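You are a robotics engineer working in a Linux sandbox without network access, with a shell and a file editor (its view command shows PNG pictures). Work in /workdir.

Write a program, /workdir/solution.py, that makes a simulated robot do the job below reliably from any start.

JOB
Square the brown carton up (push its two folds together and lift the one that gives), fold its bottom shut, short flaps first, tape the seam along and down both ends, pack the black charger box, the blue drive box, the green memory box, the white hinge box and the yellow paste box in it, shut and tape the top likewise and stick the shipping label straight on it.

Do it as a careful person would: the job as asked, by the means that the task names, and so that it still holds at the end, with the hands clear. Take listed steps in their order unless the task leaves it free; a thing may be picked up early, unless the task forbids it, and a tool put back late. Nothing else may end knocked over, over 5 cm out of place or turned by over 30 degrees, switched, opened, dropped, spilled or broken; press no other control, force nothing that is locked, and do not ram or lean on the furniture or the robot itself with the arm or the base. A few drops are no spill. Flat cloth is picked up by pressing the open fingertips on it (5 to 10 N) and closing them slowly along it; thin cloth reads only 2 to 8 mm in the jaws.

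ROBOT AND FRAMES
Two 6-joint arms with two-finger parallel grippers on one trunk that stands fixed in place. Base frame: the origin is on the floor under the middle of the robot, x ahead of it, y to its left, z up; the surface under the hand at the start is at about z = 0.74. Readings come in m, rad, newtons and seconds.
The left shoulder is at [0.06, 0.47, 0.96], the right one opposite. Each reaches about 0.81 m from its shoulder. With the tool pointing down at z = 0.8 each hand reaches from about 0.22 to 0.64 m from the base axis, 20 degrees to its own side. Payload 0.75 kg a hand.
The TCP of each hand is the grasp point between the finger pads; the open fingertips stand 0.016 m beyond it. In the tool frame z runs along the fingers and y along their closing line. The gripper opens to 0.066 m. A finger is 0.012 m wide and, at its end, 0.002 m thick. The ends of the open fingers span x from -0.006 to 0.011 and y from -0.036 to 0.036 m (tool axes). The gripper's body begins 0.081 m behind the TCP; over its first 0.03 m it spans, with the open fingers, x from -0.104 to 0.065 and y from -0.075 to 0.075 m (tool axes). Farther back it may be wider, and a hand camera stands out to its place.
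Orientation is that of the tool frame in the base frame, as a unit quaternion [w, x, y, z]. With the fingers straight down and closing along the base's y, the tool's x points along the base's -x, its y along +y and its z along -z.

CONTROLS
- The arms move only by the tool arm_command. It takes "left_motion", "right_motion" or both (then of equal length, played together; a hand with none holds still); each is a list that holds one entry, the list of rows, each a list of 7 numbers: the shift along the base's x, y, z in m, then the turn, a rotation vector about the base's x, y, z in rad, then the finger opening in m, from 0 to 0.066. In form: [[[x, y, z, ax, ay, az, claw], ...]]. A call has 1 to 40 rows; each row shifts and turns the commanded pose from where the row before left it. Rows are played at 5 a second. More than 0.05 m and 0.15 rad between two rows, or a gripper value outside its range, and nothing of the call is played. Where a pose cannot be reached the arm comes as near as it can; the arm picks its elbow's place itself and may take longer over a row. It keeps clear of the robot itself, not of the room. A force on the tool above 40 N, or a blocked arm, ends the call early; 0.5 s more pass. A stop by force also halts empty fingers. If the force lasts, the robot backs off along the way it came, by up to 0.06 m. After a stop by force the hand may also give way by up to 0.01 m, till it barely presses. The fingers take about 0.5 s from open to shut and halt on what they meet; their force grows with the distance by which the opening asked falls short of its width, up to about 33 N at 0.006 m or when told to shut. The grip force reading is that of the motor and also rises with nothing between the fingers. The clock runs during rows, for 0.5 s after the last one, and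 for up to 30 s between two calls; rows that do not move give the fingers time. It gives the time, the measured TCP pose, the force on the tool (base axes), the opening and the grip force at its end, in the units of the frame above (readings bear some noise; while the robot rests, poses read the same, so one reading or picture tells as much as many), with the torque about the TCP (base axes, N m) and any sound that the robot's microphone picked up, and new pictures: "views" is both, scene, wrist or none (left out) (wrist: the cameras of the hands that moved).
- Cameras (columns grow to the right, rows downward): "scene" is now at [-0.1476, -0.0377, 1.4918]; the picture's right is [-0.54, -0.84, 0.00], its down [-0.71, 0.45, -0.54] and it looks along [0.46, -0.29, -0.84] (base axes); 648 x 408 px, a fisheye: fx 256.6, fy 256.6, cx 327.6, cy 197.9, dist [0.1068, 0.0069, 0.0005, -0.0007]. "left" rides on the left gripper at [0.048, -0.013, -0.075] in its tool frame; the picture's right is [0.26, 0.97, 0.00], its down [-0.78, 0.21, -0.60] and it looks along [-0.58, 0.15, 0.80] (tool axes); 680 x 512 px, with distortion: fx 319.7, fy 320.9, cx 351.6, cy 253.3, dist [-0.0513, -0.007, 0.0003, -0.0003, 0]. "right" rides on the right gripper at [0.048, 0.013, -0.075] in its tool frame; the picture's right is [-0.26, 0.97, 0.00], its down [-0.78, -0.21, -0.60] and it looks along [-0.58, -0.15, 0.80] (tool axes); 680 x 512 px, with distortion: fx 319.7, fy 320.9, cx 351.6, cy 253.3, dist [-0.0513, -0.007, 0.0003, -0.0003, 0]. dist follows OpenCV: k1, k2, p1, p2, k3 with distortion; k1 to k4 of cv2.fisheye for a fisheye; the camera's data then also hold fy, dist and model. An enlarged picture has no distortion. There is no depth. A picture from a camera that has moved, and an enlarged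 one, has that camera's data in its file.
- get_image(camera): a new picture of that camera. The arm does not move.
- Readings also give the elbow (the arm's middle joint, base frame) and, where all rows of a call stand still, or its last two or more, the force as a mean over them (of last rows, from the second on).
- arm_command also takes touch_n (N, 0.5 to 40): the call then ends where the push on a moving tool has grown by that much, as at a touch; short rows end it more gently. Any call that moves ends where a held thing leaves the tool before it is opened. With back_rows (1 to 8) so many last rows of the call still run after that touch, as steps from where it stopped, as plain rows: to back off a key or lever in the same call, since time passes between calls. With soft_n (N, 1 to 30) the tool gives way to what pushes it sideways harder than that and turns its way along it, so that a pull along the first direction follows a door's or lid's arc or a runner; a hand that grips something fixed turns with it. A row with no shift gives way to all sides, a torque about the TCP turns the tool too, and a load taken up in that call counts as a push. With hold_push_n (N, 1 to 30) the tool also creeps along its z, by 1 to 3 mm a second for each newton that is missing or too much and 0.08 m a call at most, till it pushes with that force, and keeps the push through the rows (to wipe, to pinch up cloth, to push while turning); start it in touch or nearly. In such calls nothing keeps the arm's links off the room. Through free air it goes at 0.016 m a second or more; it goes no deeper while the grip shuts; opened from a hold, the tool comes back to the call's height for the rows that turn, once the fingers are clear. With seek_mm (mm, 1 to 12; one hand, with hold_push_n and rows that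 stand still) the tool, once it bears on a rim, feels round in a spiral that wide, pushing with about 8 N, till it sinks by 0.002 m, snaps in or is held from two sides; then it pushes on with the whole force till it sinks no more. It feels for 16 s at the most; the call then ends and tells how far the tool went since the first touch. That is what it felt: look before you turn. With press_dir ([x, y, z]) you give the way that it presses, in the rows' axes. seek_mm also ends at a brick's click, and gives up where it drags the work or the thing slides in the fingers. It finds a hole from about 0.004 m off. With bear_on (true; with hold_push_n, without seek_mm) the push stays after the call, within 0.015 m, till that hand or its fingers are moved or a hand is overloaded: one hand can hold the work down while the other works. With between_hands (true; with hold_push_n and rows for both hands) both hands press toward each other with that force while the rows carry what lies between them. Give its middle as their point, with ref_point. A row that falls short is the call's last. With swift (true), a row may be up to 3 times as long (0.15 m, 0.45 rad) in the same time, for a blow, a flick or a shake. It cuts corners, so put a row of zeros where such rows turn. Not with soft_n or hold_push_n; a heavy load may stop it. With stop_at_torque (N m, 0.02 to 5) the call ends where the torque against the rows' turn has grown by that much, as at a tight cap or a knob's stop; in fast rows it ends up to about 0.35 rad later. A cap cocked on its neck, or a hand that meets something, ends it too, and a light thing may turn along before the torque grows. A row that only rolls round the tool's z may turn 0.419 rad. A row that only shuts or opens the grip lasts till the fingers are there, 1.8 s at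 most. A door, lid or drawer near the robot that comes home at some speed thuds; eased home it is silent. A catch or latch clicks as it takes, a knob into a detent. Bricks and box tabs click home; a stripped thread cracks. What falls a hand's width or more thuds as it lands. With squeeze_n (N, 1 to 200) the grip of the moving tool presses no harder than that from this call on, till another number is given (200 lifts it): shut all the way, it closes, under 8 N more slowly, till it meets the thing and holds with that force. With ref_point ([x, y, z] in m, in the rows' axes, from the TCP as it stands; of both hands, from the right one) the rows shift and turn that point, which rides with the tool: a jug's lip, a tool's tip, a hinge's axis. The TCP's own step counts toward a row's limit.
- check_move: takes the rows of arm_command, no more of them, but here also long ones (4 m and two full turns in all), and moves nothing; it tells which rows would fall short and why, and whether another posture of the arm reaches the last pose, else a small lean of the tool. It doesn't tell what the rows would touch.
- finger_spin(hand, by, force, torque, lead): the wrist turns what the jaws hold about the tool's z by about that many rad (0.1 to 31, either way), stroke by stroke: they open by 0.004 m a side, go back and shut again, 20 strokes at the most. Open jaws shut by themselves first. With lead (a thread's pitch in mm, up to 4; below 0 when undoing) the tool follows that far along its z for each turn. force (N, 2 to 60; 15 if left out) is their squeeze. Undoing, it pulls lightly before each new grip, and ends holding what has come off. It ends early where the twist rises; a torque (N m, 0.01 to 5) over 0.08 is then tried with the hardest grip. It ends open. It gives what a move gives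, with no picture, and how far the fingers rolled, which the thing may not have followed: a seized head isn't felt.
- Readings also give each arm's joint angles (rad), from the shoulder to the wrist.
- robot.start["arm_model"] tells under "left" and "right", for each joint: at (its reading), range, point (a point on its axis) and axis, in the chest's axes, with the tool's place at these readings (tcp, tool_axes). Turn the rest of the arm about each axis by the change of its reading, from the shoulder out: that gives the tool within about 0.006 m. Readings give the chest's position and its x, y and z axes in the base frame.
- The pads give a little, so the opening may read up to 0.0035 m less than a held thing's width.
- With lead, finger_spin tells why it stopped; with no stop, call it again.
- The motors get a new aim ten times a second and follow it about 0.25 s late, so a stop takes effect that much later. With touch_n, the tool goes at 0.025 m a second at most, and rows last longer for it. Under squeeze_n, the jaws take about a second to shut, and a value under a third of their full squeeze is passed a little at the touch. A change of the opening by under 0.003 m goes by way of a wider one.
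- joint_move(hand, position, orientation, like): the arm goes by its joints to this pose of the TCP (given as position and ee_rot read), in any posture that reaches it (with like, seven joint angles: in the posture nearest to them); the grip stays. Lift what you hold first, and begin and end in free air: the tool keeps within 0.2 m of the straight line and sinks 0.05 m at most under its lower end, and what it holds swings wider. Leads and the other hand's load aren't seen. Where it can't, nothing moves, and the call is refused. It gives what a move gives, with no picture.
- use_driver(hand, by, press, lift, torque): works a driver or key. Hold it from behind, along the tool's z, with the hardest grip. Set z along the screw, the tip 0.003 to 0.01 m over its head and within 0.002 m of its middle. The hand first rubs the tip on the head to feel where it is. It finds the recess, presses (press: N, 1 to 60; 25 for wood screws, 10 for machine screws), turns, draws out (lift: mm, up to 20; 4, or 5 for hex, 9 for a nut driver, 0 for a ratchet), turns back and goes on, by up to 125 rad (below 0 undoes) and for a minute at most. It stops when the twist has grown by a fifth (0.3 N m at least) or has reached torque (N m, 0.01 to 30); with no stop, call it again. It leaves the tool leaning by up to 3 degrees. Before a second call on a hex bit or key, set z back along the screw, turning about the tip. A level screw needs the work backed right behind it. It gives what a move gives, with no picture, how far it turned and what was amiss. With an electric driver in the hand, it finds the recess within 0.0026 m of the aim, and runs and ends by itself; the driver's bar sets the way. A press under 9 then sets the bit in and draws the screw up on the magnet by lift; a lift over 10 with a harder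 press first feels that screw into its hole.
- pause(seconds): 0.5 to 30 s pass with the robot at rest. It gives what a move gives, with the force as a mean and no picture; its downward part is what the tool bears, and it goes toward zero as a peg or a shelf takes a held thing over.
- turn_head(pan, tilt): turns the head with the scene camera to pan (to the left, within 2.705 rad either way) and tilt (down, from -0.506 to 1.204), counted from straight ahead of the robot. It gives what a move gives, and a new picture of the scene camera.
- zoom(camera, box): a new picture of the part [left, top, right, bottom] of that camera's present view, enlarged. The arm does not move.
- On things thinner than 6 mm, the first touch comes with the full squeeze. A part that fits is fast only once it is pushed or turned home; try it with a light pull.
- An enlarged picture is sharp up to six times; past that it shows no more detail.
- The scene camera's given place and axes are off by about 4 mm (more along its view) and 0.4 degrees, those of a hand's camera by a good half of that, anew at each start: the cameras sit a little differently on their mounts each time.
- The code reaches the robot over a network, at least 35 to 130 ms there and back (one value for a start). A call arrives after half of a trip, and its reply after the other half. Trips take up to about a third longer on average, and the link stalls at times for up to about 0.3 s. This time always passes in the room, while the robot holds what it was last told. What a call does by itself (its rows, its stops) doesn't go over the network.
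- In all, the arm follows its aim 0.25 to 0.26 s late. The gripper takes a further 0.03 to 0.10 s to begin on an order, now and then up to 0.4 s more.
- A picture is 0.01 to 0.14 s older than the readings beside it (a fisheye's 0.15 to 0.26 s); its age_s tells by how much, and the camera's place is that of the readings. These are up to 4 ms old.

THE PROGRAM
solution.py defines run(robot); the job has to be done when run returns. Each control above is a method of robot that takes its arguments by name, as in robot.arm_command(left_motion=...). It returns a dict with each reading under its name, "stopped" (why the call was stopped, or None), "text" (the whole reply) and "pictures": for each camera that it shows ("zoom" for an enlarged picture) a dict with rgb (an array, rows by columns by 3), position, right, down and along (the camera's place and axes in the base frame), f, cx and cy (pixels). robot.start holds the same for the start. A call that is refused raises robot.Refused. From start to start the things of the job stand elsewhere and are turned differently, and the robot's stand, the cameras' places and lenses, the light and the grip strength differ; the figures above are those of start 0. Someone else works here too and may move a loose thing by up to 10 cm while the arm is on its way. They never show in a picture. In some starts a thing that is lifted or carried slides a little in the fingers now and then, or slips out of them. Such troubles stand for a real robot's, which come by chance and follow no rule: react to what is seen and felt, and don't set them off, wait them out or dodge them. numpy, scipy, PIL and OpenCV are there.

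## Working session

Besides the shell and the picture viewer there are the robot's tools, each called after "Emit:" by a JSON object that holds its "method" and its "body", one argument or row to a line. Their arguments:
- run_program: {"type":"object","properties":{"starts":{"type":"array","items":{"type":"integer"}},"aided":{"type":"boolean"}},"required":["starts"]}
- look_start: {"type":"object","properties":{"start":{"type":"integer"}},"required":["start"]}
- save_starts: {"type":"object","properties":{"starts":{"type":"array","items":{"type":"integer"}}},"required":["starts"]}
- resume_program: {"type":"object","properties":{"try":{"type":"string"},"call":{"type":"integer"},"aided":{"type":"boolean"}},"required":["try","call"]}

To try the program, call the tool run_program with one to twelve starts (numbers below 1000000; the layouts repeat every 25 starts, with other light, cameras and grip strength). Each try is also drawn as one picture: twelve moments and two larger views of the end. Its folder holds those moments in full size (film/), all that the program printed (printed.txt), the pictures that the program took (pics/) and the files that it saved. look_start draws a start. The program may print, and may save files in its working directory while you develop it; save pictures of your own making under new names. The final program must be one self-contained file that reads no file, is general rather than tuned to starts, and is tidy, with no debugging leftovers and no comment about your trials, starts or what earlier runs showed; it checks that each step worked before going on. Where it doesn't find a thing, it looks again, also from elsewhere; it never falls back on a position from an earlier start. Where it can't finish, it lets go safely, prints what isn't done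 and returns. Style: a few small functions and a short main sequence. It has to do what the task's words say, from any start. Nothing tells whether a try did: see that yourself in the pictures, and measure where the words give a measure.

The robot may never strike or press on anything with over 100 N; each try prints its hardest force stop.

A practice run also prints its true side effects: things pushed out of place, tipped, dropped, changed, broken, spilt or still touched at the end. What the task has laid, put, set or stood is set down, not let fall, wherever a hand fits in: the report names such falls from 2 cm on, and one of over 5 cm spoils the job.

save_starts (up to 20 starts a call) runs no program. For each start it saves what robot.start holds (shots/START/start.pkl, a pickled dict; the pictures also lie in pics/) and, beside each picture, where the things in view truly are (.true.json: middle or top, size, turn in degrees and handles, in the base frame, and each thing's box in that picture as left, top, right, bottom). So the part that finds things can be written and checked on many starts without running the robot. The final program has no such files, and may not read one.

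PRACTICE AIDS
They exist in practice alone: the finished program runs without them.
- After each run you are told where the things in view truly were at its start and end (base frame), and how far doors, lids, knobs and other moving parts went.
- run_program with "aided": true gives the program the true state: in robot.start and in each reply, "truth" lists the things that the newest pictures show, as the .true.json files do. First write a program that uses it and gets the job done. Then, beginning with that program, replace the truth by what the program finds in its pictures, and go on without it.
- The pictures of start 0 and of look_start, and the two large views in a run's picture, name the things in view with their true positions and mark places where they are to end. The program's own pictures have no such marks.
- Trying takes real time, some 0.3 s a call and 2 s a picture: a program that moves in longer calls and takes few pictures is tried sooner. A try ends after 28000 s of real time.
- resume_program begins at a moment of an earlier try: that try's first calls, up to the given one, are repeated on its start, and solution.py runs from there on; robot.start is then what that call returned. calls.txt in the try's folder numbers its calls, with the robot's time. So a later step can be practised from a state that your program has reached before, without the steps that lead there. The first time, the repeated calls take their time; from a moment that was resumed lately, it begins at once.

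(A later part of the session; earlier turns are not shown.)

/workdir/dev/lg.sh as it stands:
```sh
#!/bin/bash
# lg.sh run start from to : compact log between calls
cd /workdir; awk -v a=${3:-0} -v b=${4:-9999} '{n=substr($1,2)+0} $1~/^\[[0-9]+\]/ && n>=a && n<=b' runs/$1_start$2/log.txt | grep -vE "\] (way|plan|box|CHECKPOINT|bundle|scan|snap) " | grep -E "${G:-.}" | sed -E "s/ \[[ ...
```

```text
ERR step 4 call 132 a move was cut short (out of reach) ['lay_tape', 'roll', 'play', 'move']

start 20: the program ran to its end; ended at 159 s after 82 calls; force stops 3, the hardest at 46 N; side effects: sp carton back is still touched; picture: runs/070_start20/film.png
truly, at the start (base frame, m): brown carton middle [0.409, -0.093, 0.742], turned -102.0 degrees; black charger box middle [0.307, 0.173, 0.758], turned -86.0 degrees; brown carton inside top [0.365, -0.084, 0.833], turned -102.0 degrees; blue drive box middle [0.397, 0.118, 0.751], turned 86.0 degrees; green memory box middle [0.629, 0.062, 0.749], turned -84.0 degrees; white hinge box middle [0.634, -0.083, 0.754], turned 74.0 degrees; yellow paste box middle [0.644, -0.229, 0.751], turned -116.0 degrees; shipping label middle [0.519, 0.216, 0.815], turned -105.0 degrees; brown carton back wall middle [0.373, -0.269, 0.752], turned to 178.0 degrees (shut 90.0, open 0.0); brown carton back bottom flap middle [0.278, -0.25, 0.752], turned to 0.0 degrees (shut 90.0, open 0.0); brown carton back top flap middle [0.467, -0.288, 0.752], turned to 0.0 degrees (shut 90.0, open 0.0); brown carton left wall middle [0.415, -0.063, 0.749], turned to 2.0 degrees (shut 90.0, open 0.0); brown carton front bottom flap middle [0.314, -0.073, 0.742], turned to 0.0 degrees (shut 90.0, open 0.0); brown carton front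 top flap middle [0.503, -0.112, 0.742], turned to 0.0 degrees (shut 90.0, open 0.0); brown carton left bottom flap middle [0.324, -0.045, 0.749], turned to 0.0 degrees (shut 90.0, open 0.0); brown carton left top flap middle [0.505, -0.082, 0.749], turned to 0.0 degrees (shut 90.0, open 0.0)
truly, at the end (base frame, m): brown carton middle [0.411, -0.1, 0.743], turned -103.0 degrees; black charger box middle [0.307, 0.173, 0.758], turned -86.0 degrees; brown carton inside top [0.367, -0.091, 0.834], turned -103.0 degrees; blue drive box middle [0.396, 0.12, 0.751], turned 86.0 degrees; green memory box middle [0.629, 0.062, 0.749], turned -84.0 degrees; white hinge box middle [0.634, -0.083, 0.754], turned 74.0 degrees; yellow paste box middle [0.644, -0.229, 0.751], turned -116.0 degrees; shipping label middle [0.519, 0.216, 0.815], turned -105.0 degrees; brown carton right wall middle [0.364, -0.305, 0.744], turned to 2.0 degrees (shut 90.0, open 0.0); brown carton left wall middle [0.418, -0.07, 0.75], turned to 2.0 degrees (shut 90.0, open 0.0); brown carton back wall middle [0.371, -0.275, 0.751], turned to 178.0 degrees (shut 90.0, open 0.0); brown carton right top flap middle [0.454, -0.325, 0.744], turned to -0.0 degrees (shut 90.0, open 0.0); brown carton right bottom flap middle [0.274, -0.284, 0.744], turned to -0.0 degrees (shut 90.0, open 0.0); brown carton left top flap middle [0.508, -0.091, 0.75], turned to 0.0 degrees (shut 90.0, open 0.0); brown carton left bottom flap middle [0.327, -0.05, 0.75], turned to 0.0 degrees (shut 90.0, open 0.0); brown carton back top flap middle [0.464, -0.297, 0.751], turned to 0.0 degrees (shut 90.0, open 0.0)
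truly, parts that move: brown carton back wall turns from 90 (shut) to 0 (open) degrees: 178 at the start, 178 to 178 on the way, 178 at the end; brown carton back bottom flap turns from 90 (shut) to 0 (open) degrees: 0 at the start, 0 to 0 on the way, 0 at the end; brown carton back top flap turns from 90 (shut) to 0 (open) degrees: 0 at the start, 0 to 0 on the way, 0 at the end; brown carton left wall turns from 90 (shut) to 0 (open) degrees: 2 at the start, 2 to 2 on the way, 2 at the end; brown carton front bottom flap turns from 90 (shut) to 0 (open) degrees: 0 at the start, 0 to 0 on the way, 0 at the end; brown carton front top flap turns from 90 (shut) to 0 (open) degrees: 0 at the start, 0 to 0 on the way, -0 at the end; brown carton left bottom flap turns from 90 (shut) to 0 (open) degrees: 0 at the start, 0 to 0 on the way, 0 at the end; brown carton left top flap turns from 90 (shut) to 0 (open) degrees: 0 at the start, 0 to 0 on the way, 0 at the end
ERR step 0 call 82 a move was cut short (stopped in row 8 (right hand): the force on the tool passed its limit at 44 N  ['square_up', 'raise_fold', 'feel_surface', 'move']

start 21: the program ran to its end; ended at 366 s after 146 calls; force stops 2, the hardest at 46 N; side effects: sp carton is still touched; sp carton back bottom is still touched; sp gun is still touched; picture: runs/070_start21/film.png
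truly, at the start (base frame, m): brown carton middle [0.386, -0.104, 0.742], turned -95.0 degrees; black charger box middle [0.328, 0.114, 0.758], turned -166.0 degrees; brown carton inside top [0.341, -0.1, 0.833], turned -95.0 degrees; blue drive box middle [0.444, 0.215, 0.751], turned -66.0 degrees; green memory box middle [0.616, -0.044, 0.749], turned -105.0 degrees; white hinge box middle [0.585, -0.193, 0.754], turned -18.0 degrees; yellow paste box middle [0.617, -0.319, 0.751], turned 35.0 degrees; shipping label middle [0.568, 0.152, 0.815], turned -81.0 degrees; brown carton back wall middle [0.369, -0.283, 0.752], turned to 178.0 degrees (shut 90.0, open 0.0); brown carton left wall middle [0.389, -0.074, 0.749], turned to 2.0 degrees (shut 90.0, open 0.0); brown carton front bottom flap middle [0.29, -0.095, 0.742], turned to 0.0 degrees (shut 90.0, open 0.0); brown carton front top flap middle [0.482, -0.113, 0.742], turned to 0.0 degrees (shut 90.0, open 0.0); brown carton left bottom flap middle [0.297, -0.066, 0.749], turned to 0.0 degrees (shut 90.0, open 0.0); brown carton back bottom flap middle [0.273, -0.274, 0.752], turned to 0.0 degrees (shut 90.0, open 0.0); brown carton left top flap middle [0.481, -0.083, 0.749], turned to 0.0 degrees (shut 90.0, open 0.0); brown carton back top flap middle [0.465, -0.292, 0.752], turned to 0.0 degrees (shut 90.0, open 0.0)
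truly, at the end (base frame, m): brown carton middle [0.244, -0.337, 0.881], turned -55.0 degrees; black charger box middle [0.328, 0.114, 0.758], turned -166.0 degrees; brown carton inside top [0.319, -0.285, 0.926], turned -55.0 degrees; blue drive box middle [0.444, 0.215, 0.751], turned -66.0 degrees; green memory box middle [0.616, -0.044, 0.749], turned -105.0 degrees; white hinge box middle [0.585, -0.193, 0.754], turned -18.0 degrees; shipping label middle [0.568, 0.152, 0.815], turned -81.0 degrees; brown carton left bottom flap middle [0.275, -0.219, 0.929], turned to 89.0 degrees (shut 90.0, open 0.0); red tape gun middle [0.525, -0.557, 1.031], turned -172.0 degrees; brown carton back bottom flap middle [0.381, -0.234, 0.976], turned to 15.3 degrees (shut 90.0, open 0.0); brown carton left wall middle [0.247, -0.183, 0.881], turned to 91.7 degrees (shut 90.0, open 0.0); brown carton back wall middle [0.391, -0.227, 0.881], turned to 88.3 degrees (shut 90.0, open 0.0); brown carton front bottom flap middle [0.267, -0.321, 0.968], turned to 38.5 degrees (shut 90.0, open 0.0); brown carton right bottom flap middle [0.36, -0.346, 0.926], turned to 93.1 degrees (shut 90.0, open 0.0); brown carton left top flap middle [0.247, -0.183, 0.789], turned to -0.0 degrees (shut 90.0, open 0.0); brown carton back top flap middle [0.392, -0.227, 0.785], turned to -1.1 degrees (shut 90.0, open 0.0)
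truly, parts that move: brown carton back wall turns from 90 (shut) to 0 (open) degrees: 178 at the start, 45 to 178 on the way, 88.3 at the end; brown carton left wall turns from 90 (shut) to 0 (open) degrees: 2 at the start, 2 to 92 on the way, 91.7 at the end; brown carton front bottom flap turns from 90 (shut) to 0 (open) degrees: 0 at the start, 0 to 70.8 on the way, 38.5 at the end; brown carton front top flap turns from 90 (shut) to 0 (open) degrees: 0 at the start, 0 to 1.1 on the way, 1.1 at the end; brown carton left bottom flap turns from 90 (shut) to 0 (open) degrees: 0 at the start, 0 to 146.6 on the way, 89 at the end; brown carton back bottom flap turns from 90 (shut) to 0 (open) degrees: 0 at the start, 0 to 31.3 on the way, 15.3 at the end; brown carton left top flap turns from 90 (shut) to 0 (open) degrees: 0 at the start, 0 to 0 on the way, -0 at the end; brown carton back top flap turns from 90 (shut) to 0 (open) degrees: 0 at the start, -1.8 to 0.1 on the way, -1.1 at the end
ERR step 4 call 146 a move was cut short (stopped in row 7 (right hand): the arm was blocked (hand on something outside) ['lay_tape', 'roll', 'play', 'move']

start 24: the program ran to its end; ended at 1509 s after 581 calls; force stops 0; side effects: none; picture: runs/070_start24/film.png
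truly, at the start (base frame, m): black charger box middle [0.219, 0.078, 0.758], turned -90.0 degrees; brown carton inside top [0.353, -0.136, 0.833], turned -118.0 degrees; blue drive box middle [0.332, 0.068, 0.751], turned 93.0 degrees; green memory box middle [0.586, -0.044, 0.749], turned 9.0 degrees; white hinge box middle [0.573, -0.243, 0.754], turned 159.0 degrees; yellow paste box middle [0.59, -0.431, 0.751], turned 84.0 degrees; shipping label middle [0.425, 0.066, 0.815], turned -95.0 degrees; label feeder middle [0.448, 0.064, 0.777], turned -95.0 degrees; brown carton left bottom flap middle [0.325, -0.087, 0.749], turned to 0.0 degrees (shut 90.0, open 0.0); lithium cell middle [0.334, 0.193, 0.755], turned -90.0 degrees; lithium cell middle [0.372, 0.193, 0.755], turned -90.0 degrees; lithium cell middle [0.296, 0.193, 0.755], turned 90.0 degrees; lithium cell middle [0.41, 0.193, 0.755], turned -90.0 degrees; brown carton front bottom flap middle [0.307, -0.111, 0.742], turned to 0.0 degrees (shut 90.0, open 0.0); brown carton back top flap middle [0.394, -0.36, 0.752], turned to 0.0 degrees (shut 90.0, open 0.0); brown carton left wall middle [0.407, -0.13, 0.749], turned to 2.0 degrees (shut 90.0, open 0.0)
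truly, at the end (base frame, m): brown carton middle [0.391, -0.329, 0.792], turned -93.0 degrees; black charger box middle [0.256, 0.073, 0.758], turned -95.0 degrees; brown carton inside top [0.299, -0.324, 0.748], turned -93.0 degrees; blue drive box middle [0.325, -0.408, 0.758], turned -165.0 degrees; green memory box middle [0.321, -0.243, 0.757], turned -20.0 degrees; white hinge box middle [0.59, -0.24, 0.754], turned 159.0 degrees; yellow paste box middle [0.626, -0.505, 0.751], turned 84.0 degrees; shipping label middle [0.425, 0.066, 0.815], turned -95.0 degrees; brown carton right top flap middle [0.293, -0.449, 0.885], turned to 0.0 degrees (shut 90.0, open 0.0); brown carton front top flap middle [0.39, -0.329, 0.889], turned to 1.2 degrees (shut 90.0, open 0.0); brown carton back top flap middle [0.208, -0.326, 0.889], turned to 0.8 degrees (shut 90.0, open 0.0); brown carton right wall middle [0.293, -0.449, 0.792], turned to 88.0 degrees (shut 90.0, open 0.0); red tape gun middle [0.39, -0.618, 0.769], turned 9.0 degrees; brown carton left top flap middle [0.305, -0.205, 0.885], turned to 0.0 degrees (shut 90.0, open 0.0); grey pack shell middle [0.268, 0.49, 0.746], turned -90.0 degrees; brown carton right bottom flap middle [0.293, -0.403, 0.745], turned to 89.8 degrees (shut 90.0, open 0.0)
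truly, parts that move: brown carton left bottom flap turns from 90 (shut) to 0 (open) degrees: 0 at the start, 0 to 149.6 on the way, 89.8 at the end; brown carton front bottom flap turns from 90 (shut) to 0 (open) degrees: 0 at the start, 0 to 90.3 on the way, 90 at the end; brown carton back top flap turns from 90 (shut) to 0 (open) degrees: 0 at the start, -0.2 to 0.8 on the way, 0.8 at the end; brown carton left wall turns from 90 (shut) to 0 (open) degrees: 2 at the start, 2 to 135 on the way, 88 at the end; brown carton back wall turns from 90 (shut) to 0 (open) degrees: 178 at the start, 45 to 178 on the way, 92 at the end; brown carton back bottom flap turns from 90 (shut) to 0 (open) degrees: 0 at the start, 0 to 90.3 on the way, 90 at the end; brown carton left top flap turns from 90 (shut) to 0 (open) degrees: 0 at the start, 0 to 0 on the way, 0 at the end; brown carton front top flap turns from 90 (shut) to 0 (open) degrees: 0 at the start, 0 to 1.7 on the way, 1.2 at the end
ERR step 9 call 581 the black charger box cannot be got hold of ['job', 'persist', '<lambda>', 'pack_box']
```

```bash
cd /workdir; for s in 14 20; do echo == $s; dev/lg.sh 070 $s 42 64; done; echo == 21; dev/lg.sh 070 21 42 76
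```

```text
== 14
[42] STEP 0 square the carton up
[42] room .2912
[43] t70 L p[.324 .109 .844] e[-1 0 -1] F[1 0 2] w5.0 
[44] t73 R p[.383 -.334 .859] e[-1 -1 0] F[0 -1 2] w30.0 
[45] SEE carton h .10 .47 moved -1 0 0 .2 err ? lean 88 {rw: 2.0, lw: 2.0, bw: 178.0, rbf: -.0, ltf: .0, lbf: .0}
[46] t76 L p[.324 .101 .761] e[-1 1 -1] F[-1 2 2] w5.0 R p[.382 -.333 .767] e[-2 0 0] F[0 -1 1] w30.0 
[47] t79 L p[.326 .098 .756] e[2 -2 9] F[2 -1 0] w5.0 R p[.381 -.333 .762] e[-2 -1 9] F[-1 -1 5] w30.0 stopped in row 9 (right hand): the force on the tool passed its limit at 44 N (the read
[48] t80 L p[.326 .098 .756] e[0 0 0] F[0 0 0] w5.0 R p[.381 -.334 .762] e[-3 -1 9] F[3 1 -3] w30.3 
[49] t81 L p[.326 .098 .756] e[0 0 0] F[0 -1 0] w5.0 R p[.381 -.333 .762] e[0 0 0] F[0 0 1] w30.3 
[49] TROUBLE a move was cut short (stopped in row 9 (right hand): the force on the tool passed its limit at 44 N (the readings are from after the stop); the commanded pose is now the measure
[50] t82 L p[.326 .098 .756] e[0 0 0] F[1 -1 1] w5.0 R p[.381 -.333 .762] e[0 0 0] F[0 1 0] w30.3 
[51] t83 L p[.326 .095 .759] e[0 -2 3] F[-1 -1 1] w16.2 
[52] t85 L p[.323 .114 .812] e[0 1 0] F[2 -3 -2] w16.8 
[53] t89 L p[.347 .496 1.115] e[0 0 -1] F[0 0 -2] w65.7 
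[54] t90 L p[.347 .496 1.115] e[0 0 -1] F[0 0 -2] w65.7 R p[.381 -.334 .762] e[0 0 0] F[-1 0 -1] w30.2 
[55] t91 R p[.382 -.331 .764] e[0 3 2] F[-1 2 2] w41.4 
[56] t93 R p[.378 -.344 .82 ] e[-1 1 0] F[2 0 -2] w42.0 
[57] t96 R p[.344 -.501 1.117] e[0 1 0] F[-1 0 -2] w65.8 
[57] room .3026
[58] t104 L p[.304 .107 .846] e[-1 0 1] F[0 0 1] w3.3 
[59] t107 R p[.383 -.332 .859] e[-1 0 0] F[1 0 2] w30.0 
[61] SEE carton lh .13 .44 moved 1 -3 0 .2 err 3 2 0 .3 lean 88 {rw: 2.0, lw: 2.0, bw: 178.0, lbf: .0, rbf: -.0, btf: .0, bbf: .0}
[62] t113 L p[.307 .096 .762] e[-1 1 0] F[-1 2 3] w3.3 R p[.383 -.335 .768] e[-1 0 0] F[0 0 1] w30.0 
[63] t116 L p[.309 .093 .755] e[1 -2 9] F[-8 16 22] w4.0 R p[.383 -.336 .761] e[-1 -1 9] F[-18 -10 33] w30.0 
[64] t117 L p[.309 .091 .757] e[0 6 0] F[1 -1 0] w3.4 R p[.383 -.335 .762] e[0 -7 -8] F[0 0 0] w30.0 stopped in row 2 (right hand): the force on the tool passed its limit at 41 N (the readin
== 20
[42] STEP 0 square the carton up
[42] room .3568
[43] t72 L p[.439 .051 .845] e[1 0 1] F[-2 2 1] w3.4 
[44] t75 R p[.35 -.387 .86 ] e[-1 -1 0] F[0 -1 2] w29.9 
[46] SEE carton lh .16 .46 moved -2 0 0 .2 err 1 1 0 .1 lean 88 {rw: 2.0, lw: 2.0, bw: 178.0, rtf: -.0, rbf: -.0, ltf: .0, lbf: .0, btf: .0}
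[47] t77 L p[.436 .043 .762] e[2 1 0] F[-4 3 2] w3.4 R p[.348 -.386 .767] e[-3 0 -1] F[-1 0 3] w29.9 
[48] t80 L p[.436 .041 .755] e[2 0 9] F[-1 3 3] w3.3 R p[.348 -.385 .761] e[-3 0 9] F[-2 0 8] w29.6 stopped in row 8 (right hand): the force on the tool passed its limit at 46 N (the reading
[49] t80 L p[.436 .041 .755] e[0 0 0] F[1 -1 0] w3.3 R p[.347 -.385 .762] e[-3 0 9] F[-2 -1 6] w29.6 
[50] t81 L p[.436 .041 .756] e[0 0 0] F[0 -1 -1] w3.6 R p[.347 -.385 .762] e[0 0 0] F[-1 -1 4] w29.6 
[50] TROUBLE a move was cut short (stopped in row 8 (right hand): the force on the tool passed its limit at 46 N (the readings are from after the stop); the commanded pose is now the measure
[51] t82 L p[.436 .041 .756] e[0 0 0] F[0 0 -1] w3.6 R p[.347 -.385 .762] e[0 0 0] F[-1 0 4] w29.6 
[52] t83 L p[.437 .039 .759] e[1 -2 3] F[1 0 0] w15.3 
[53] t85 L p[.432 .055 .811] e[-1 -1 0] F[4 -3 -2] w15.5 
[54] t92 L p[.346 .499 1.118] e[0 0 0] F[3 0 1] w66.0 
[55] t93 L p[.346 .499 1.118] e[0 0 -1] F[3 0 2] w66.0 R p[.347 -.385 .762] e[0 0 0] F[0 -1 1] w29.6 
[56] t95 R p[.348 -.381 .764] e[1 4 2] F[-1 2 5] w40.9 
[57] t96 R p[.344 -.395 .818] e[-1 1 -1] F[0 1 -4] w41.6 
[58] t100 R p[.345 -.498 1.116] e[0 1 -1] F[0 1 -2] w66.0 
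[58] room .3557
[59] t108 L p[.435 .05 .845] e[-1 -1 0] F[-4 3 1] w3.7 
[60] t111 R p[.35 -.386 .86 ] e[0 -1 1] F[0 -1 2] w29.8 
[62] SEE carton lh .17 .47 moved 1 -2 0 .4 err 2 -0 0 .3 lean 88 {rw: 2.0, lw: 2.0, bw: 178.0, rtf: -.0, rbf: -.0, lbf: .0, ltf: .0, btf: .0}
[63] t118 L p[.437 .039 .763] e[0 0 1] F[-3 2 2] w3.7 R p[.349 -.386 .768] e[0 1 0] F[0 1 1] w29.8 
[64] t120 L p[.438 .037 .756] e[2 -2 9] F[-2 2 3] w3.8 R p[.349 -.387 .762] e[0 0 9] F[-3 -2 8] w29.7 stopped in row 9 (right hand): the force on the tool passed its limit at 41 N (the readi
== 21
[42] STEP 0 square the carton up
[42] room .4386
[43] t69 L p[.407 .041 .846] e[3 1 2] F[-3 4 1] w4.0 
[44] t72 R p[.359 -.401 .861] e[-2 1 1] F[2 1 2] w30.0 
[46] SEE carton lh .17 .44 moved -1 0 0 .0 err 2 -1 0 .2 lean 88 {rw: 2.0, lw: 2.0, bw: 178.0, rtf: -.0, rbf: -.0, ltf: .0, lbf: .0, btf: .0}
[47] t77 L p[.404 .032 .763] e[2 1 1] F[-4 4 1] w4.0 R p[.358 -.401 .767] e[-3 2 -1] F[-1 0 2] w30.0 
[48] t80 L p[.404 .031 .756] e[2 1 9] F[-1 2 3] w3.7 R p[.357 -.401 .762] e[-4 1 10] F[-1 0 8] w29.7 stopped in row 8 (right hand): the force on the tool passed its limit at 46 N (the readin
[49] t80 L p[.404 .032 .756] e[0 0 0] F[-2 2 0] w3.8 R p[.357 -.401 .762] e[-4 1 10] F[-2 -1 7] w29.8 
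[50] t81 L p[.404 .031 .757] e[-1 0 1] F[0 -1 -1] w3.5 R p[.357 -.401 .762] e[0 0 0] F[0 0 2] w29.8 
[50] TROUBLE a move was cut short (stopped in row 8 (right hand): the force on the tool passed its limit at 46 N (the readings are from after the stop); the commanded pose is now the measure
[51] t82 L p[.404 .031 .757] e[0 0 0] F[2 -2 -1] w3.5 R p[.357 -.401 .763] e[0 0 0] F[0 1 1] w29.8 
[52] t84 L p[.402 .029 .76 ] e[-1 -2 3] F[-1 0 0] w15.9 
[53] t85 L p[.407 .045 .814] e[-1 0 2] F[4 -4 -2] w16.0 
[54] t89 L p[.346 .501 1.118] e[1 0 1] F[3 0 4] w65.4 
[55] t90 L p[.346 .501 1.118] e[1 0 1] F[3 1 1] w65.4 R p[.357 -.401 .763] e[0 0 0] F[1 0 -1] w30.0 
[56] t92 R p[.357 -.397 .765] e[0 4 2] F[0 3 2] w41.2 
[57] t93 R p[.356 -.412 .819] e[0 1 -2] F[-1 0 -3] w42.0 
[58] t96 R p[.342 -.499 1.113] e[-4 -1 -5] F[0 0 -3] w65.7 
[58] room .4462
[59] t101 L p[.402 .042 .844] e[-1 1 -1] F[-3 4 1] w3.9 
[60] t104 R p[.361 -.4 .859] e[1 2 0] F[0 0 1] w29.9 
[62] SEE carton lh .17 .44 moved -2 -6 0 .5 err 2 -1 0 .3 lean 88 {rw: 2.0, bw: 178.0, lw: 2.0, rtf: -.0, rbf: -.0, ltf: .0, btf: .0, lbf: .0}
[63] t110 L p[.4 .026 .763] e[1 1 1] F[-3 3 2] w3.9 R p[.361 -.409 .768] e[0 -1 1] F[-1 1 2] w29.9 
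[64] t112 L p[.4 .024 .756] e[1 0 9] F[-9 13 15] w3.9 R p[.362 -.41 .761] e[0 -1 9] F[-15 -7 36] w29.2 
[65] t114 L p[.4 .025 .756] e[2 10 -1] F[0 1 2] w4.0 R p[.361 -.409 .762] e[-1 -7 -8] F[-3 -1 9] w30.0 stopped in row 2 (right hand): the force on the tool passed its limit at 40 N (the read
[66] t114 L p[.4 .025 .756] e[0 0 0] F[0 0 -1] w4.0 R p[.361 -.409 .762] e[-1 -7 -8] F[0 -2 8] w30.0 
[67] t115 L p[.399 .025 .756] e[-1 0 0] F[-1 0 0] w3.8 R p[.361 -.409 .762] e[0 0 0] F[0 -1 3] w30.0 
[67] TROUBLE a move was cut short (stopped in row 2 (right hand): the force on the tool passed its limit at 40 N (the readings are from after the stop); the commanded pose is now the measure
[68] t116 L p[.399 .025 .756] e[0 0 0] F[-1 1 -1] w3.8 R p[.361 -.409 .762] e[0 0 0] F[-1 0 1] w29.8 
[69] t118 L p[.398 .022 .759] e[-1 -3 3] F[2 -2 1] w15.8 
[70] t119 L p[.403 .04 .813] e[-1 1 1] F[3 -4 -3] w15.9 
[71] t123 L p[.348 .501 1.119] e[3 1 1] F[3 0 2] w65.9 
[72] t124 L p[.348 .501 1.119] e[3 1 1] F[3 0 2] w65.9 R p[.361 -.409 .762] e[0 0 0] F[0 -1 -1] w29.9 
[73] t126 R p[.361 -.405 .764] e[0 4 2] F[-1 3 4] w41.4 
[74] t127 R p[.359 -.419 .82 ] e[-2 1 0] F[-1 1 -4] w42.1 
[75] t130 R p[.344 -.496 1.117] e[-1 2 -1] F[0 1 -2] w65.9 
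[75] room .502
[76] t135 L p[.399 .032 .841] e[-1 -2 -4] F[-4 3 2] w3.4 
```

```bash
cd /workdir && dev/lg.sh 070 21 77 92; echo == 5;  G="SEE|TROUBLE|room|aside| L p.* R p" dev/lg.sh 070 5 42 90; echo == 3; dev/lg.sh 070 3 290 306; grep "way\|plan " runs/070_start3/log.txt | tail -8
```

```text
[77] t138 R p[.363 -.41 .859] e[1 -1 -1] F[2 -1 2] w29.9 
[79] SEE carton lh .18 .45 moved -3 -8 0 .7 err 3 -0 0 .1 lean 88 {rw: 2.0, lw: 2.0, bw: 178.0, rtf: -.0, rbf: -.0, ltf: .0, btf: .0, lbf: .0}
[80] t141 L p[.395 .018 .762] e[0 2 0] F[-3 4 1] w3.4 R p[.359 -.418 .768] e[-3 0 0] F[-2 1 2] w29.9 
[81] t143 L p[.397 .016 .756] e[2 0 9] F[-9 12 14] w3.3 R p[.361 -.419 .761] e[-1 -2 9] F[-17 -6 36] w29.4 
[82] t146 L p[.398 .008 .758] e[4 2 1] F[1 19 6] w1.4 R p[.363 -.411 .77 ] e[0 -1 0] F[-2 -17 0] w32.3 
[83] t154 L p[.397 .009 .756] e[3 2 -1] F[-4 11 5] w1.5 R p[.373 -.269 .942] e[0 -5 4] F[-6 -12 16] w30.5 
[84] t156 L p[.406 .165 .976] e[0 -1 1] F[4 -3 0] w3.7 
[85] t160 R p[.386 -.116 .894] e[2 -3 7] F[-6 -8 17] w29.9 
[86] t176 L p[.405 .166 .977] e[-1 0 2] F[2 -3 0] w3.7 R p[.387 -.114 .894] e[3 -1 7] F[-4 -5 13] w29.8 {seconds: 16}
[87] t180 R p[.373 -.276 .967] e[1 1 -3] F[-1 0 -2] w30.1 
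[88] t183 L p[.344 .5 1.115] e[-1 0 -3] F[4 -1 2] w65.9 
[89] t185 R p[.346 -.5 1.117] e[0 -2 -1] F[0 0 -3] w66.1 
[90] SEE carton h .17 .57 moved 0 0 0 .0 err ? lean 0 {rw: 89.9, rbf: -.0, rtf: -.0}
[91] STEP 1 turn it bottom up
[91] room .2662
[92] t200 R p[.363 -.322 .899] e[-2 -1 -1] F[1 0 1] w.1 
== 5
[42] aside blue drive box [.306 .244 .751]
[44] SEE blue l .23 .62 moved -1 -0 0 .2 err -2 1 0 .1
[52] SEE blue l .23 .61 moved -0 3 0 .2 err -1 1 0 .2
[53] aside white hinge box
[55] SEE white r .22 .58 moved -2 1 0 .2 err -2 2 0 .2
[63] SEE white r .22 .60 moved -3 -0 0 .6 err -1 2 0 .4
[64] aside yellow paste box
[66] SEE yellow r .32 .66 moved -1 0 0 .2 err -1 2 0 .1
[72] t147 L p[.347 .5 1.121] e[1 1 4] F[0 0 1] w65.7 R p[.702 -.527 .78 ] e[1 0 1] F[4 1 -1] w24.0 
[72] TROUBLE a move was cut short (stopped in row 9 (right hand): the held thing left the tool; the commanded pose is now the measured one)
[73] t148 L p[.347 .5 1.121] e[0 0 0] F[1 0 0] w65.7 R p[.702 -.527 .781] e[1 0 1] F[5 0 0] w24.0 
[73] room .2382
[77] SEE carton lh .09 .43 moved -4 -1 0 .4 err -0 2 0 .2 lean 88 {lw: 2.0, bw: 178.0, ltf: .0, lbf: .0, btf: .0, bbf: .0, ftf: .0}
[78] t166 L p[.311 -.068 .772] e[0 2 -1] F[0 0 2] w29.4 R p[.432 -.337 .774] e[-1 2 0] F[0 0 2] w24.0 
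[79] t168 L p[.308 -.071 .767] e[-3 0 9] F[-5 11 13] w29.4 R p[.435 -.338 .77 ] e[2 1 11] F[-6 -3 24] w23.7 
[80] t173 L p[.372 -.018 .817] e[0 -1 0] F[0 1 -2] w29.4 R p[.493 -.285 .82 ] e[1 0 0] F[0 1 -3] w24.2 
[80] TROUBLE the right arm cannot get at its work
[81] t174 L p[.373 -.018 .818] e[1 0 1] F[0 -1 -1] w29.4 R p[.494 -.285 .821] e[2 0 1] F[1 0 -2] w24.2 
[84] room .2722
[89] SEE carton lrh .20 .44 moved -11 -9 0 2.9 err 1 2 0 .1 lean 88 {rw: 2.0, lw: 2.0, bw: 178.0, ltf: .0, rtf: -.0, bbf: .0, btf: .0}
[89] TROUBLE the carton is no longer where it was
== 3
[290] t803 L p[.337 -.108 .799] e[0 3 0] F[3 -5 0] w65.9 R p[.471 -.329 .804] e[2 1 3] F[-9 3 8] w66.1 {seconds: 20}
[292] t807 L p[.312 -.066 .981] e[1 1 1] F[4 -6 0] w65.9 R p[.491 -.363 .985] e[2 1 -2] F[0 1 -2] w66.1 
[293] t813 L p[.346 .497 1.116] e[0 -1 0] F[2 -1 1] w65.9 
[294] t816 R p[.345 -.497 1.116] e[0 2 -1] F[2 0 3] w66.1 
[295] SEE carton h .11 .49 moved -1 2 0 .6 err -4 3 0 .3 lean .0 {btf: .7, rtf: 85.1, rw: 88.0, bw: 92.0}
[296] STEP 14 fold the top long flaps
[297] t820 R p[.346 -.159 1.111] e[96 61 146] F[3 1 1] w.1 right hand out of reach, approached as far as the arm can: row 14 (row 14: the arm cant take that pose from this posture; short by 
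[298] t821 L p[.345 .497 1.116] e[-1 0 -1] F[2 -1 1] w65.9 R p[.346 -.159 1.111] e[0 -1 0] F[0 0 -1] w.1 
[298] TROUBLE a move was cut short (out of reach)
[299] t822 L p[.345 .497 1.116] e[0 0 0] F[0 -1 0] w65.9 R p[.347 -.16 1.109] e[1 -1 -2] F[0 0 -1] w.1 
[300] t823 L p[.345 .497 1.116] e[0 0 0] F[0 -1 0] w65.9 R p[.346 -.16 1.11 ] e[0 1 1] F[-2 -1 -1] w.1 
[301] t825 R p[.347 -.161 1.109] e[1 -1 0] F[0 0 0] w12.2 
[302] t826 R p[.329 -.182 1.149] e[0 0 0] F[1 2 -2] w12.2 
[303] t830 R p[.346 -.5 1.116] e[2 -1 0] F[-3 0 -2] w66.0 
[304] t834 R p[.344 -.16 1.109] e[94 60 145] F[3 2 0] w.0 right hand out of reach, approached as far as the arm can: row 14 (row 14: the arm cant take that pose from this posture; short by .
[305] t835 L p[.345 .497 1.116] e[0 0 0] F[0 0 0] w65.9 R p[.343 -.159 1.11 ] e[-1 1 1] F[-1 0 0] w.0 
[305] TROUBLE a move was cut short (out of reach)
[305] Traceback (most recent call last):
[296] plan plan_pair.<locals>.<lambda> right 0.9139 {'tilt': 42, 'swing': 0}
[296] plan plan_pair.<locals>.<lambda> left 0.8319 {'tilt': 62, 'swing': 0}
[296] way right 0 0.0315 0.025
[302] way right 0 0.1556 0.025
[303] plan plan_pair.<locals>.<lambda> right 0.9139 {'tilt': 42, 'swing': 0}
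[303] plan plan_pair.<locals>.<lambda> left 0.8319 {'tilt': 62, 'swing': 0}
[303] way right 0 0.0315 0.025
    self.move({arm: thinned(way, arm.goal)}, speed=0.24, spin=0.72, rest=2)
```

```bash
cd /workdir && echo == 6; G="SEE|TROUBLE|STEP" dev/lg.sh 070 6 160 200; echo == 19; dev/lg.sh 070 19 104 133; echo == 24;  G="SEE|TROUBLE|STEP|aside" W=150 dev/lg.sh 070 24 42 600 | head -90
```

```text
== 6
[160] STEP 5 lay it down
[165] SEE carton rh .12 .42 moved 1 4 0 1.6 err 0 2 0 .1 lean .0 {lw: 87.9, rw: 87.9, rbf: 95.0, lbf: 92.3, ltf: -.0, rtf: .0, fbf: 90.2}
[173] SEE carton h .11 .49 moved 3 5 0 1.6 err 2 2 0 .1 lean .0 {rtf: .0, ftf: .7, rw: 87.9, rbf: 93.0}
[174] STEP 6 stand it up
[179] SEE carton lrh .16 .49 moved -0 0 0 .1 err 2 2 0 .2 lean .0 {rw: 87.9, lw: 87.9, rtf: .0, ltf: -.0, rbf: 93.0, lbf: 90.4, fbf: 90.2}
[187] TROUBLE a move was cut short (out of reach)
== 19
[104] t285 R p[.602 -.472 1.07 ] e[1 0 -2] F[1 -1 -2] w20.0 
[105] t290 L p[.351 -.14 1.031] e[0 -1 3] F[0 3 0] w66.2 
[106] t294 L p[.351 -.138 .95 ] e[0 2 2] F[0 -1 14] w65.0 
[108] SEE carton lh .12 .46 moved -3 -0 0 .4 err -4 2 0 .5 lean .0 {lbf: 90.5, lw: 87.8, fbf: 90.3, bbf: 90.3, bw: 92.2, ltf: -.0, rbf: 93.2}
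[109] SEE held h .04 .23 moved -54 -49 21 22.1 err 31 36 -34 19.3
[110] t297 R p[.577 -.442 1.034] e[-1 4 -2] F[6 -3 -4] w20.0 
[110] ROLL want [3. -134. -33.] got [2. -129. -34.] w20.0 T-.07 
[111] t298 R p[.575 -.429 1.033] e[-3 17 -3] F[-5 2 -5] w20.0 
[111] ROLL want [3. -129. -27.] got [4. -111. -26.] w20.0 T-.22 
[112] t299 R p[.575 -.425 1.034] e[-3 21 -2] F[-4 1 -3] w20.0 
[112] ROLL want [3. -128. -26.] got [5. -107. -24.] w20.0 T-.22 
[113] t300 R p[.574 -.421 1.033] e[-4 25 -3] F[-6 1 -4] w20.0 
[113] ROLL want [3. -127. -25.] got [3. -101. -22.] w20.0 T-.21 
[114] t302 R p[.573 -.423 1.098] e[-3 19 3] F[1 -1 -7] w20.0 
[114] ROLL want [3. -127. 28.] got [7. -107. 36.] w20.0 T-.10 
[115] SEE held h .03 .22 moved -58 -55 26 24.1 err 21 40 -24 17.5
[116] t305 R p[.55 -.4 1.113] e[-1 4 0] F[6 -2 -3] w20.0 
[116] ROLL want [3. -99. 28.] got [3. -94. 30.] w20.0 T-.02 
[117] t306 R p[.549 -.4 1.098] e[1 0 -10] F[6 0 -2] w20.0 
[117] ROLL want [3. -107. 12.] got [-2. -110. 2.] w20.0 T.06 
[118] t307 R p[.548 -.399 1.097] e[1 1 -11] F[5 -1 -3] w20.0 
[118] ROLL want [3. -109. 11.] got [-2. -112. -2.] w20.0 T-.02 
[119] t308 R p[.548 -.398 1.094] e[1 2 -14] F[7 -1 -3] w20.0 
[119] ROLL want [3. -110. 10.] got [-3. -112. -5.] w20.0 T.03 
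[120] t312 R p[.511 -.342 1.123] e[2 -1 -6] F[-3 1 -6] w20.0 
[120] ROLL want [3. -54. 21.] got [3. -54. 16.] w20.0 T-.16 
[121] t314 L p[.35 -.137 1.003] e[-2 3 -1] F[-1 -1 -2] w66.1 
[122] t321 L p[.411 -.079 .998] e[2 1 5] F[-3 2 0] w.0 
[123] t324 L p[.409 -.077 .945] e[0 3 -3] F[1 -2 11] w.0 
[125] SEE carton lh .12 .42 moved 6 -3 0 1.0 err 0 -3 0 1.5 lean .0 {lbf: 90.5, lw: 87.9, bbf: 88.4, bw: 92.1, fbf: 53.4, ltf: -.0, btf: 2.4}
[126] SEE held h .20 .48 moved -77 -80 40 36.3 err 8 -10 -11 5.3
[127] t330 R p[.489 -.321 1.135] e[0 1 1] F[2 0 -2] w20.2 
[127] ROLL want [3. -35. 21.] got [3. -32. 22.] w20.2 T.12 
[128] t331 R p[.488 -.317 1.125] e[-1 4 -5] F[0 0 0] w20.2 
[128] ROLL want [3. -39. 14.] got [1. -37. 8.] w20.2 T.29 
[129] t332 R p[.488 -.317 1.125] e[-1 4 -5] F[1 0 3] w20.2 
[129] ROLL want [3. -40. 14.] got [2. -36. 8.] w20.2 T.42 
[130] t333 R p[.488 -.316 1.124] e[-2 5 -6] F[0 1 3] w20.2 
[130] ROLL want [3. -41. 13.] got [1. -35. 8.] w20.2 T.46 
[131] t337 R p[.43 -.226 1.146] e[74 -116 0] F[3 0 4] w20.2 right hand out of reach, approached as far as the arm can: row 15 (row 15: joint 4 at its end (1 is at the shoulder); short by .00
[132] t338 L p[.411 -.077 .945] e[2 3 -4] F[-1 0 11] w.0 R p[.43 -.227 1.147] e[0 0 1] F[0 0 -2] w20.2 
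[132] TROUBLE a move was cut short (out of reach)
[132] Traceback (most recent call last):
== 24
[42] STEP 0 square the carton up
[42] aside white hinge box
[44] SEE white r .42 .69 moved 0 -0 0 .5 err 0 2 0 .5
[48] SEE white r .30 .56 moved -4 -1 0 .7 err -0 1 0 .3
[49] aside yellow paste box
[51] SEE yellow r .38 .67 moved 1 -2 0 .7 err 0 1 0 .1
[55] SEE yellow r .44 .70 moved 2 6 0 .4 err 0 1 0 .2
[60] SEE carton lh .12 .47 moved -2 1 0 .0 err 0 2 0 .5 lean 88 {lw: 2.0, bw: 178.0, lbf: .0, fbf: .0, btf: .0, bbf: .0, ltf: .0, ftf: .0}
[67] SEE carton rh .14 .46 moved -4 2 0 .7 err 2 3 0 .3 lean 88 {rw: 2.0, lw: 2.0, bw: 178.0, rbf: .1, ltf: .0, lbf: .0, bbf: .0}
[79] SEE carton h .10 .44 moved 0 0 0 .0 err -6 15 0 .1 lean 0 {bbf: .0, rbf: .1, bw: 85.4, rw: 94.6, btf: .0, rtf: .0}
[80] STEP 1 turn it bottom up
[85] SEE carton lrh .14 .45 moved 0 -0 0 .0 err -6 15 0 .1 lean 0 {rw: 94.6, lw: 94.6, rbf: .1, ltf: .0, lbf: .0, rtf: .0, bw: 85.4, bbf: .0}
[93] SEE carton h .16 .52 moved -5 2 0 1.1 err -3 3 0 .1 lean .0 {rbf: .1, fbf: .0, rw: 91.4, bbf: .0, rtf: .0, ftf: .2}
[94] STEP 2 fold the bottom short flaps
[99] SEE carton lrh .19 .48 moved 0 -0 0 .0 err -2 3 0 .0 lean .0 {rbf: .1, lbf: .0, rw: 91.4, lw: 91.4, fbf: .0, bbf: .0, ltf: .0, rtf: .0}
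[107] SEE carton h .14 .48 moved 2 -0 0 .7 err 1 3 0 .7 lean .0 {fbf: .0, rbf: 90.0, rw: 88.5, bbf: .0, rtf: .0, lbf: 91.4}
[108] STEP 3 fold the bottom long flaps
[118] SEE carton h .09 .43 moved 4 2 0 .4 err 1 4 0 .3 lean .0 {fbf: 53.0, rbf: 90.0, rw: 87.9, bbf: 53.1, rtf: .0, lbf: 91.4}
[119] STEP 4 tape the bottom
[120] SEE tape h .30 .60 moved -0 -1 0 .1 err -2 1 0 .5
[122] SEE tape h .29 .59 moved -0 -0 0 .1 err -2 1 0 .4
[131] SEE carton lh .14 .51 moved -2 -2 0 .9 err -1 2 0 1.1 lean .0 {lbf: 91.4, lw: 87.9, fbf: 90.3, bbf: 90.3, bw: 92.1, ltf: .0, rbf: 90.1}
[132] SEE held h .15 .40 moved 27 10 -11 8.0 err 6 1 -4 3.3
[136] SEE held h .18 .44 moved 3 -14 -14 5.4 err 4 -2 -6 2.4
[146] SEE carton lh .15 .46 moved -0 -0 0 .2 err -3 3 0 1.0 lean .0 {lbf: 91.4, lw: 87.9, bbf: 90.2, bw: 92.1, fbf: 90.2, ltf: .0, btf: -.2}
[147] SEE held h .13 .37 moved -14 16 16 7.6 err -4 5 4 3.1
[152] SEE held h .23 .55 moved -3 6 -5 5.4 err 1 -1 3 .7
[164] SEE carton h .10 .42 moved 1 -1 0 .3 err -2 2 0 1.3 lean .0 {rbf: 90.0, fbf: 90.2, rw: 87.9, bbf: 90.2, rtf: .0, lbf: 91.3}
[165] SEE tape h .29 .59 moved 2 -1 0 .6 err -3 1 0 .2
[173] STEP 5 lay it down
[175] TROUBLE a move was cut short (out of reach)
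[186] SEE carton lrh .14 .45 moved 2 2 0 .9 err -0 4 0 .4 lean .0 {rw: 87.9, lw: 87.9, rbf: 90.0, lbf: 91.3, ltf: .0, rtf: .0, bbf: 90.2, fbf: 90.2}
[194] SEE carton h .12 .56 moved -1 6 0 1.2 err -3 6 0 .7 lean .0 {ftf: 1.2, rtf: .0, rw: 87.9, rbf: 89.9, fbf: 90.1}
[195] STEP 6 stand it up
[201] SEE carton lrh .17 .53 moved 2 -2 0 .9 err -1 4 0 .1 lean .0 {rw: 87.9, lw: 87.9, rtf: .0, ltf: .0, rbf: 89.9, lbf: 89.9, fbf: 90.1, ftf: 1.2}
[209] SEE carton h .12 .50 moved -1 2 0 1.1 err -2 2 0 1.2 lean .0 {rtf: .0, ftf: 1.2, btf: .8, rw: 88.0, ltf: .0, rbf: 89.8}
[210] STEP 7 pack the blue drive box
[211] SEE carton h .12 .50 moved 0 -0 0 .0 err -2 2 0 1.2 lean .0 {rtf: .0, ftf: 1.2, btf: .8, rw: 88.0, ltf: .0, rbf: 89.8}
[212] SEE blue h .53 .75 moved -0 1 0 .0 err 1 2 0 .5
[214] SEE blue l .34 .64 moved 0 -1 0 .2 err 1 2 0 .3
[218] SEE blue l .34 .63 moved 6 7 0 2.8 err 1 2 0 .3
[221] SEE blue l .26 .63 moved -1 0 0 .4 err -0 2 0 .2
[225] SEE blue l .32 .68 moved 4 5 0 .3 err 0 2 0 .1
[228] SEE blue l .29 .66 moved 0 0 0 .1 err 1 2 0 .1
[232] SEE blue l .34 .69 moved 5 5 0 .0 err -0 1 0 .1
[235] SEE blue l .36 .70 moved -0 0 0 .0 err -0 2 0 .1
[239] SEE blue l .34 .69 moved 5 5 0 .1 err -0 2 0 .2
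[242] SEE blue l .27 .65 moved 0 -1 0 .1 err -0 2 0 .3
[246] SEE blue l .36 .70 moved 5 4 0 .0 err 0 2 0 .2
[249] SEE blue l .36 .70 moved 0 0 0 .1 err 0 2 0 .3
[253] SEE blue l .36 .70 moved 5 5 0 .1 err -0 2 0 .2
[254] TROUBLE the blue drive box cannot be got hold of
[257] SEE carton h .12 .50 moved -0 -0 0 .1 err -2 2 0 1.1 lean .0 {rtf: .0, ftf: 1.2, btf: .8, rw: 88.0, ltf: .0, rbf: 89.8}
[258] SEE blue h .50 .74 moved 0 1 0 .1 err 0 3 0 .1
[260] SEE blue l .38 .71 moved -0 -1 0 .2 err -0 2 0 .0
[264] SEE blue l .34 .69 moved 5 3 0 .3 err -1 2 0 .4
[267] SEE blue l .39 .71 moved 0 -0 0 .4 err -0 2 0 .0
[271] SEE blue l .34 .69 moved 6 2 0 .5 err 1 2 0 .1
[274] SEE blue l .36 .70 moved -0 0 0 .2 err 0 2 0 .1
[278] SEE blue l .35 .70 moved 5 2 0 .0 err -0 2 0 .9
[281] SEE blue l .38 .71 moved 0 -0 0 .3 err -0 2 0 .5
[285] SEE blue l .35 .69 moved 4 2 0 .3 err 0 1 0 .6
[288] SEE blue l .36 .70 moved 0 0 0 .2 err 0 1 0 .7
[292] SEE blue l .37 .70 moved 4 2 0 .4 err -1 2 0 .1
[295] SEE blue l .31 .67 moved 0 -0 0 .0 err -0 2 0 .1
[299] SEE blue l .37 .70 moved 4 2 0 .1 err 0 2 0 .8
[300] TROUBLE the blue drive box cannot be got hold of
[303] SEE carton h .12 .50 moved -0 0 0 .1 err -2 2 0 1.2 lean .0 {rtf: .0, ftf: 1.2, btf: .8, rw: 88.0, ltf: .0, rbf: 89.8}
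[304] SEE blue h .52 .74 moved 0 0 0 .1 err 1 2 0 .7
[306] SEE blue l .30 .67 moved -0 -0 0 .2 err 1 2 0 .9
[310] SEE blue l .36 .70 moved 4 1 0 .1 err 0 2 0 .7
[313] SEE blue l .28 .66 moved 0 0 0 .1 err 1 2 0 .9
[317] SEE blue l .35 .70 moved 4 2 0 .2 err 0 1 0 .0
[320] SEE blue l .36 .70 moved 0 0 0 .1 err 0 1 0 .0
[324] SEE blue l .40 .71 moved 5 0 0 .1 err -1 2 0 .0
[327] SEE blue l .29 .66 moved 0 -0 0 .2 err -0 2 0 .2
[331] SEE blue l .37 .70 moved 5 -1 0 .2 err -1 2 0 .2
[334] SEE blue l .39 .71 moved 0 -0 0 .3 err -0 2 0 .1
[338] SEE blue l .39 .71 moved 5 -1 0 .1 err 0 2 0 .1
[341] SEE blue l .36 .70 moved -0 0 0 .1 err 0 2 0 .1
[345] SEE blue l .37 .70 moved 4 1 0 .2 err 0 2 0 .0
[346] TROUBLE the blue drive box cannot be got hold of
[349] SEE carton h .12 .50 moved 0 -0 0 .1 err -2 2 0 1.1 lean .0 {rtf: .0, ftf: 1.2, btf: .8, rw: 88.0, ltf: .0, rbf: 89.8}
[350] SEE blue h .50 .74 moved 0 0 0 .1 err 1 3 0 .1
[352] SEE blue l .31 .67 moved -0 -1 0 .2 err 0 2 0 .3
[356] SEE blue l .39 .71 moved 4 -0 0 .0 err 0 1 0 .0
[359] SEE blue r .24 .63 moved 0 0 0 .1 err 1 2 0 .0
[373] STEP 8 pack the green memory box
[374] SEE carton h .11 .47 moved -2 -9 0 .4 err -3 2 0 1.3 lean .0 {rtf: .0, ftf: 1.2, btf: .8, rw: 88.0, ltf: .0, rbf: 89.8}
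[375] SEE green h .46 .68 moved -1 -1 0 1.2 err -0 2 0 .1
```

```bash
cd /workdir && grep -h "out of reach," runs/070_start*/log.txt | cut -c1-420; echo; G="SEE|TROUBLE|STEP|ROLL|pause|seconds" W=170 dev/lg.sh 070 21 92 150
```

```text
[131] t337  R p[ 0.43  -0.226  1.146] e[  74 -116    0] r22.3 F[3 0 4] w20.2 [ 0.5 -0.4  2.2  3.1  0.2 -2.9]  right hand out of reach, approached as far as the arm can: row 15 (row 15: joint 4 at its end (1 is at the shoulder); short by 0.008 m and 0.017 rad)
[174] t523  R p[ 0.628 -0.555  1.143] e[-13 -17  12] r7.4 F[-3  0  0] w0.1 [-0.2  0.1  1.7 -0.5  0.  -0.6]  right hand out of reach, approached as far as the arm can: row 20 (row 20: the arm can't take that pose from this posture; short by 0.005 m and 0.035 rad)
[297] t820  R p[ 0.346 -0.159  1.111] e[ 96  61 146] r34.2 F[3 1 1] w0.1 [ 0.8 -0.4  2.3  1.2  0.  -0.9]  right hand out of reach, approached as far as the arm can: row 14 (row 14: the arm can't take that pose from this posture; short by 0.019 m and 0.07 rad)
[304] t834  R p[ 0.344 -0.16   1.109] e[ 94  60 145] r34.2 F[3 2 0] w0.0 [ 0.8 -0.4  2.3  1.2  0.  -0.9]  right hand out of reach, approached as far as the arm can: row 14 (row 14: the arm can't take that pose from this posture; short by 0.018 m and 0.052 rad)
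[88] t232  L p[0.62  0.139 1.207] e[167 216 160] r52.5 F[-2  2  2] w0.0 [ 0.5  0.3  1.3 -1.8  0.   1.7]  left hand out of reach, approached as far as the arm can: row 21 (row 21: the arm can't take that pose from this posture; short by 0.027 m and 0.07 rad)
[186] t536  R p[ 0.557 -0.596  1.071] e[ 211 -101  -47] r78.4 F[ 0 -1 -1] w66.0 [-0.2 -0.   2.  -1.  -0.  -0.2]  right hand out of reach, approached as far as the arm can: row 15 (row 15: the arm can't take that pose from this posture; short by 0.011 m and 0.052 rad)

[96] SEE carton lrh .20 .55 moved 0 -0 0 .1 err 1 -1 0 .0 lean 0 {lw: 89.9, rw: 89.9, ltf: -.0, rbf: -.0, lbf: -.0, rtf: -.0, bw: 90.1, bbf: .0}
[105] SEE carton h .16 .52 moved 0 -3 0 .1 err 1 -0 0 .4 lean .0 {rbf: -.0, fbf: .1, rw: 89.7, bbf: .0, rtf: -.0}
[106] STEP 2 fold the bottom short flaps
[111] SEE carton lrh .18 .47 moved -1 1 0 .1 err 0 0 0 .5 lean .0 {rbf: -.0, lbf: -.0, rw: 89.7, lw: 89.7, bbf: .0, fbf: .1, rtf: -.0, ltf: -.0}
[114] t275 L p[.305 -.117 .886] e[-4 -2 -1] F[3 -5 0] w65.8 R p[.452 -.336 .888] e[2 -7 -1] F[-4 3 1] w65.9 {seconds: 20}
[119] SEE carton h .14 .49 moved -2 -1 0 .1 err -0 0 0 .2 lean .0 {fbf: .1, rbf: 93.8, rw: 88.9, bbf: .0, rtf: -.0}
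[120] STEP 3 fold the bottom long flaps
[125] t310 L p[.355 -.132 .935] e[-1 2 -11] F[-1 1 1] w.1 R p[.309 -.18 .95 ] e[0 -1 -1] F[-1 2 5] w.0 {seconds: 8}
[130] SEE carton h .07 .42 moved -48 -39 0 8.0 err 2 -1 0 .0 lean .0 {fbf: 38.5, rbf: 93.3, rw: 87.9, bbf: 7.8, lbf: 89.7, rtf: -.0}
[131] STEP 4 tape the bottom
[132] SEE tape h .18 .57 moved 1 0 0 .1 err ?
[134] SEE tape h .19 .59 moved 0 -0 0 .1 err 3 -3 0 .0
[143] SEE carton lh .05 .32 moved 32 -92 0 .2 err 46 -72 0 7.1 lean .0 {lbf: 89.0, bbf: 31.3, lw: 92.0, bw: 88.0, fbf: 38.5, rbf: 93.1, ltf: -.0}
[144] SEE held h .02 .21 moved -58 -76 24 28.6 err 13 14 -30 13.5
[146] TROUBLE a move was cut short (stopped in row 7 (right hand): the arm was blocked (hand on something outside); the commanded pose is now the measured one)
```

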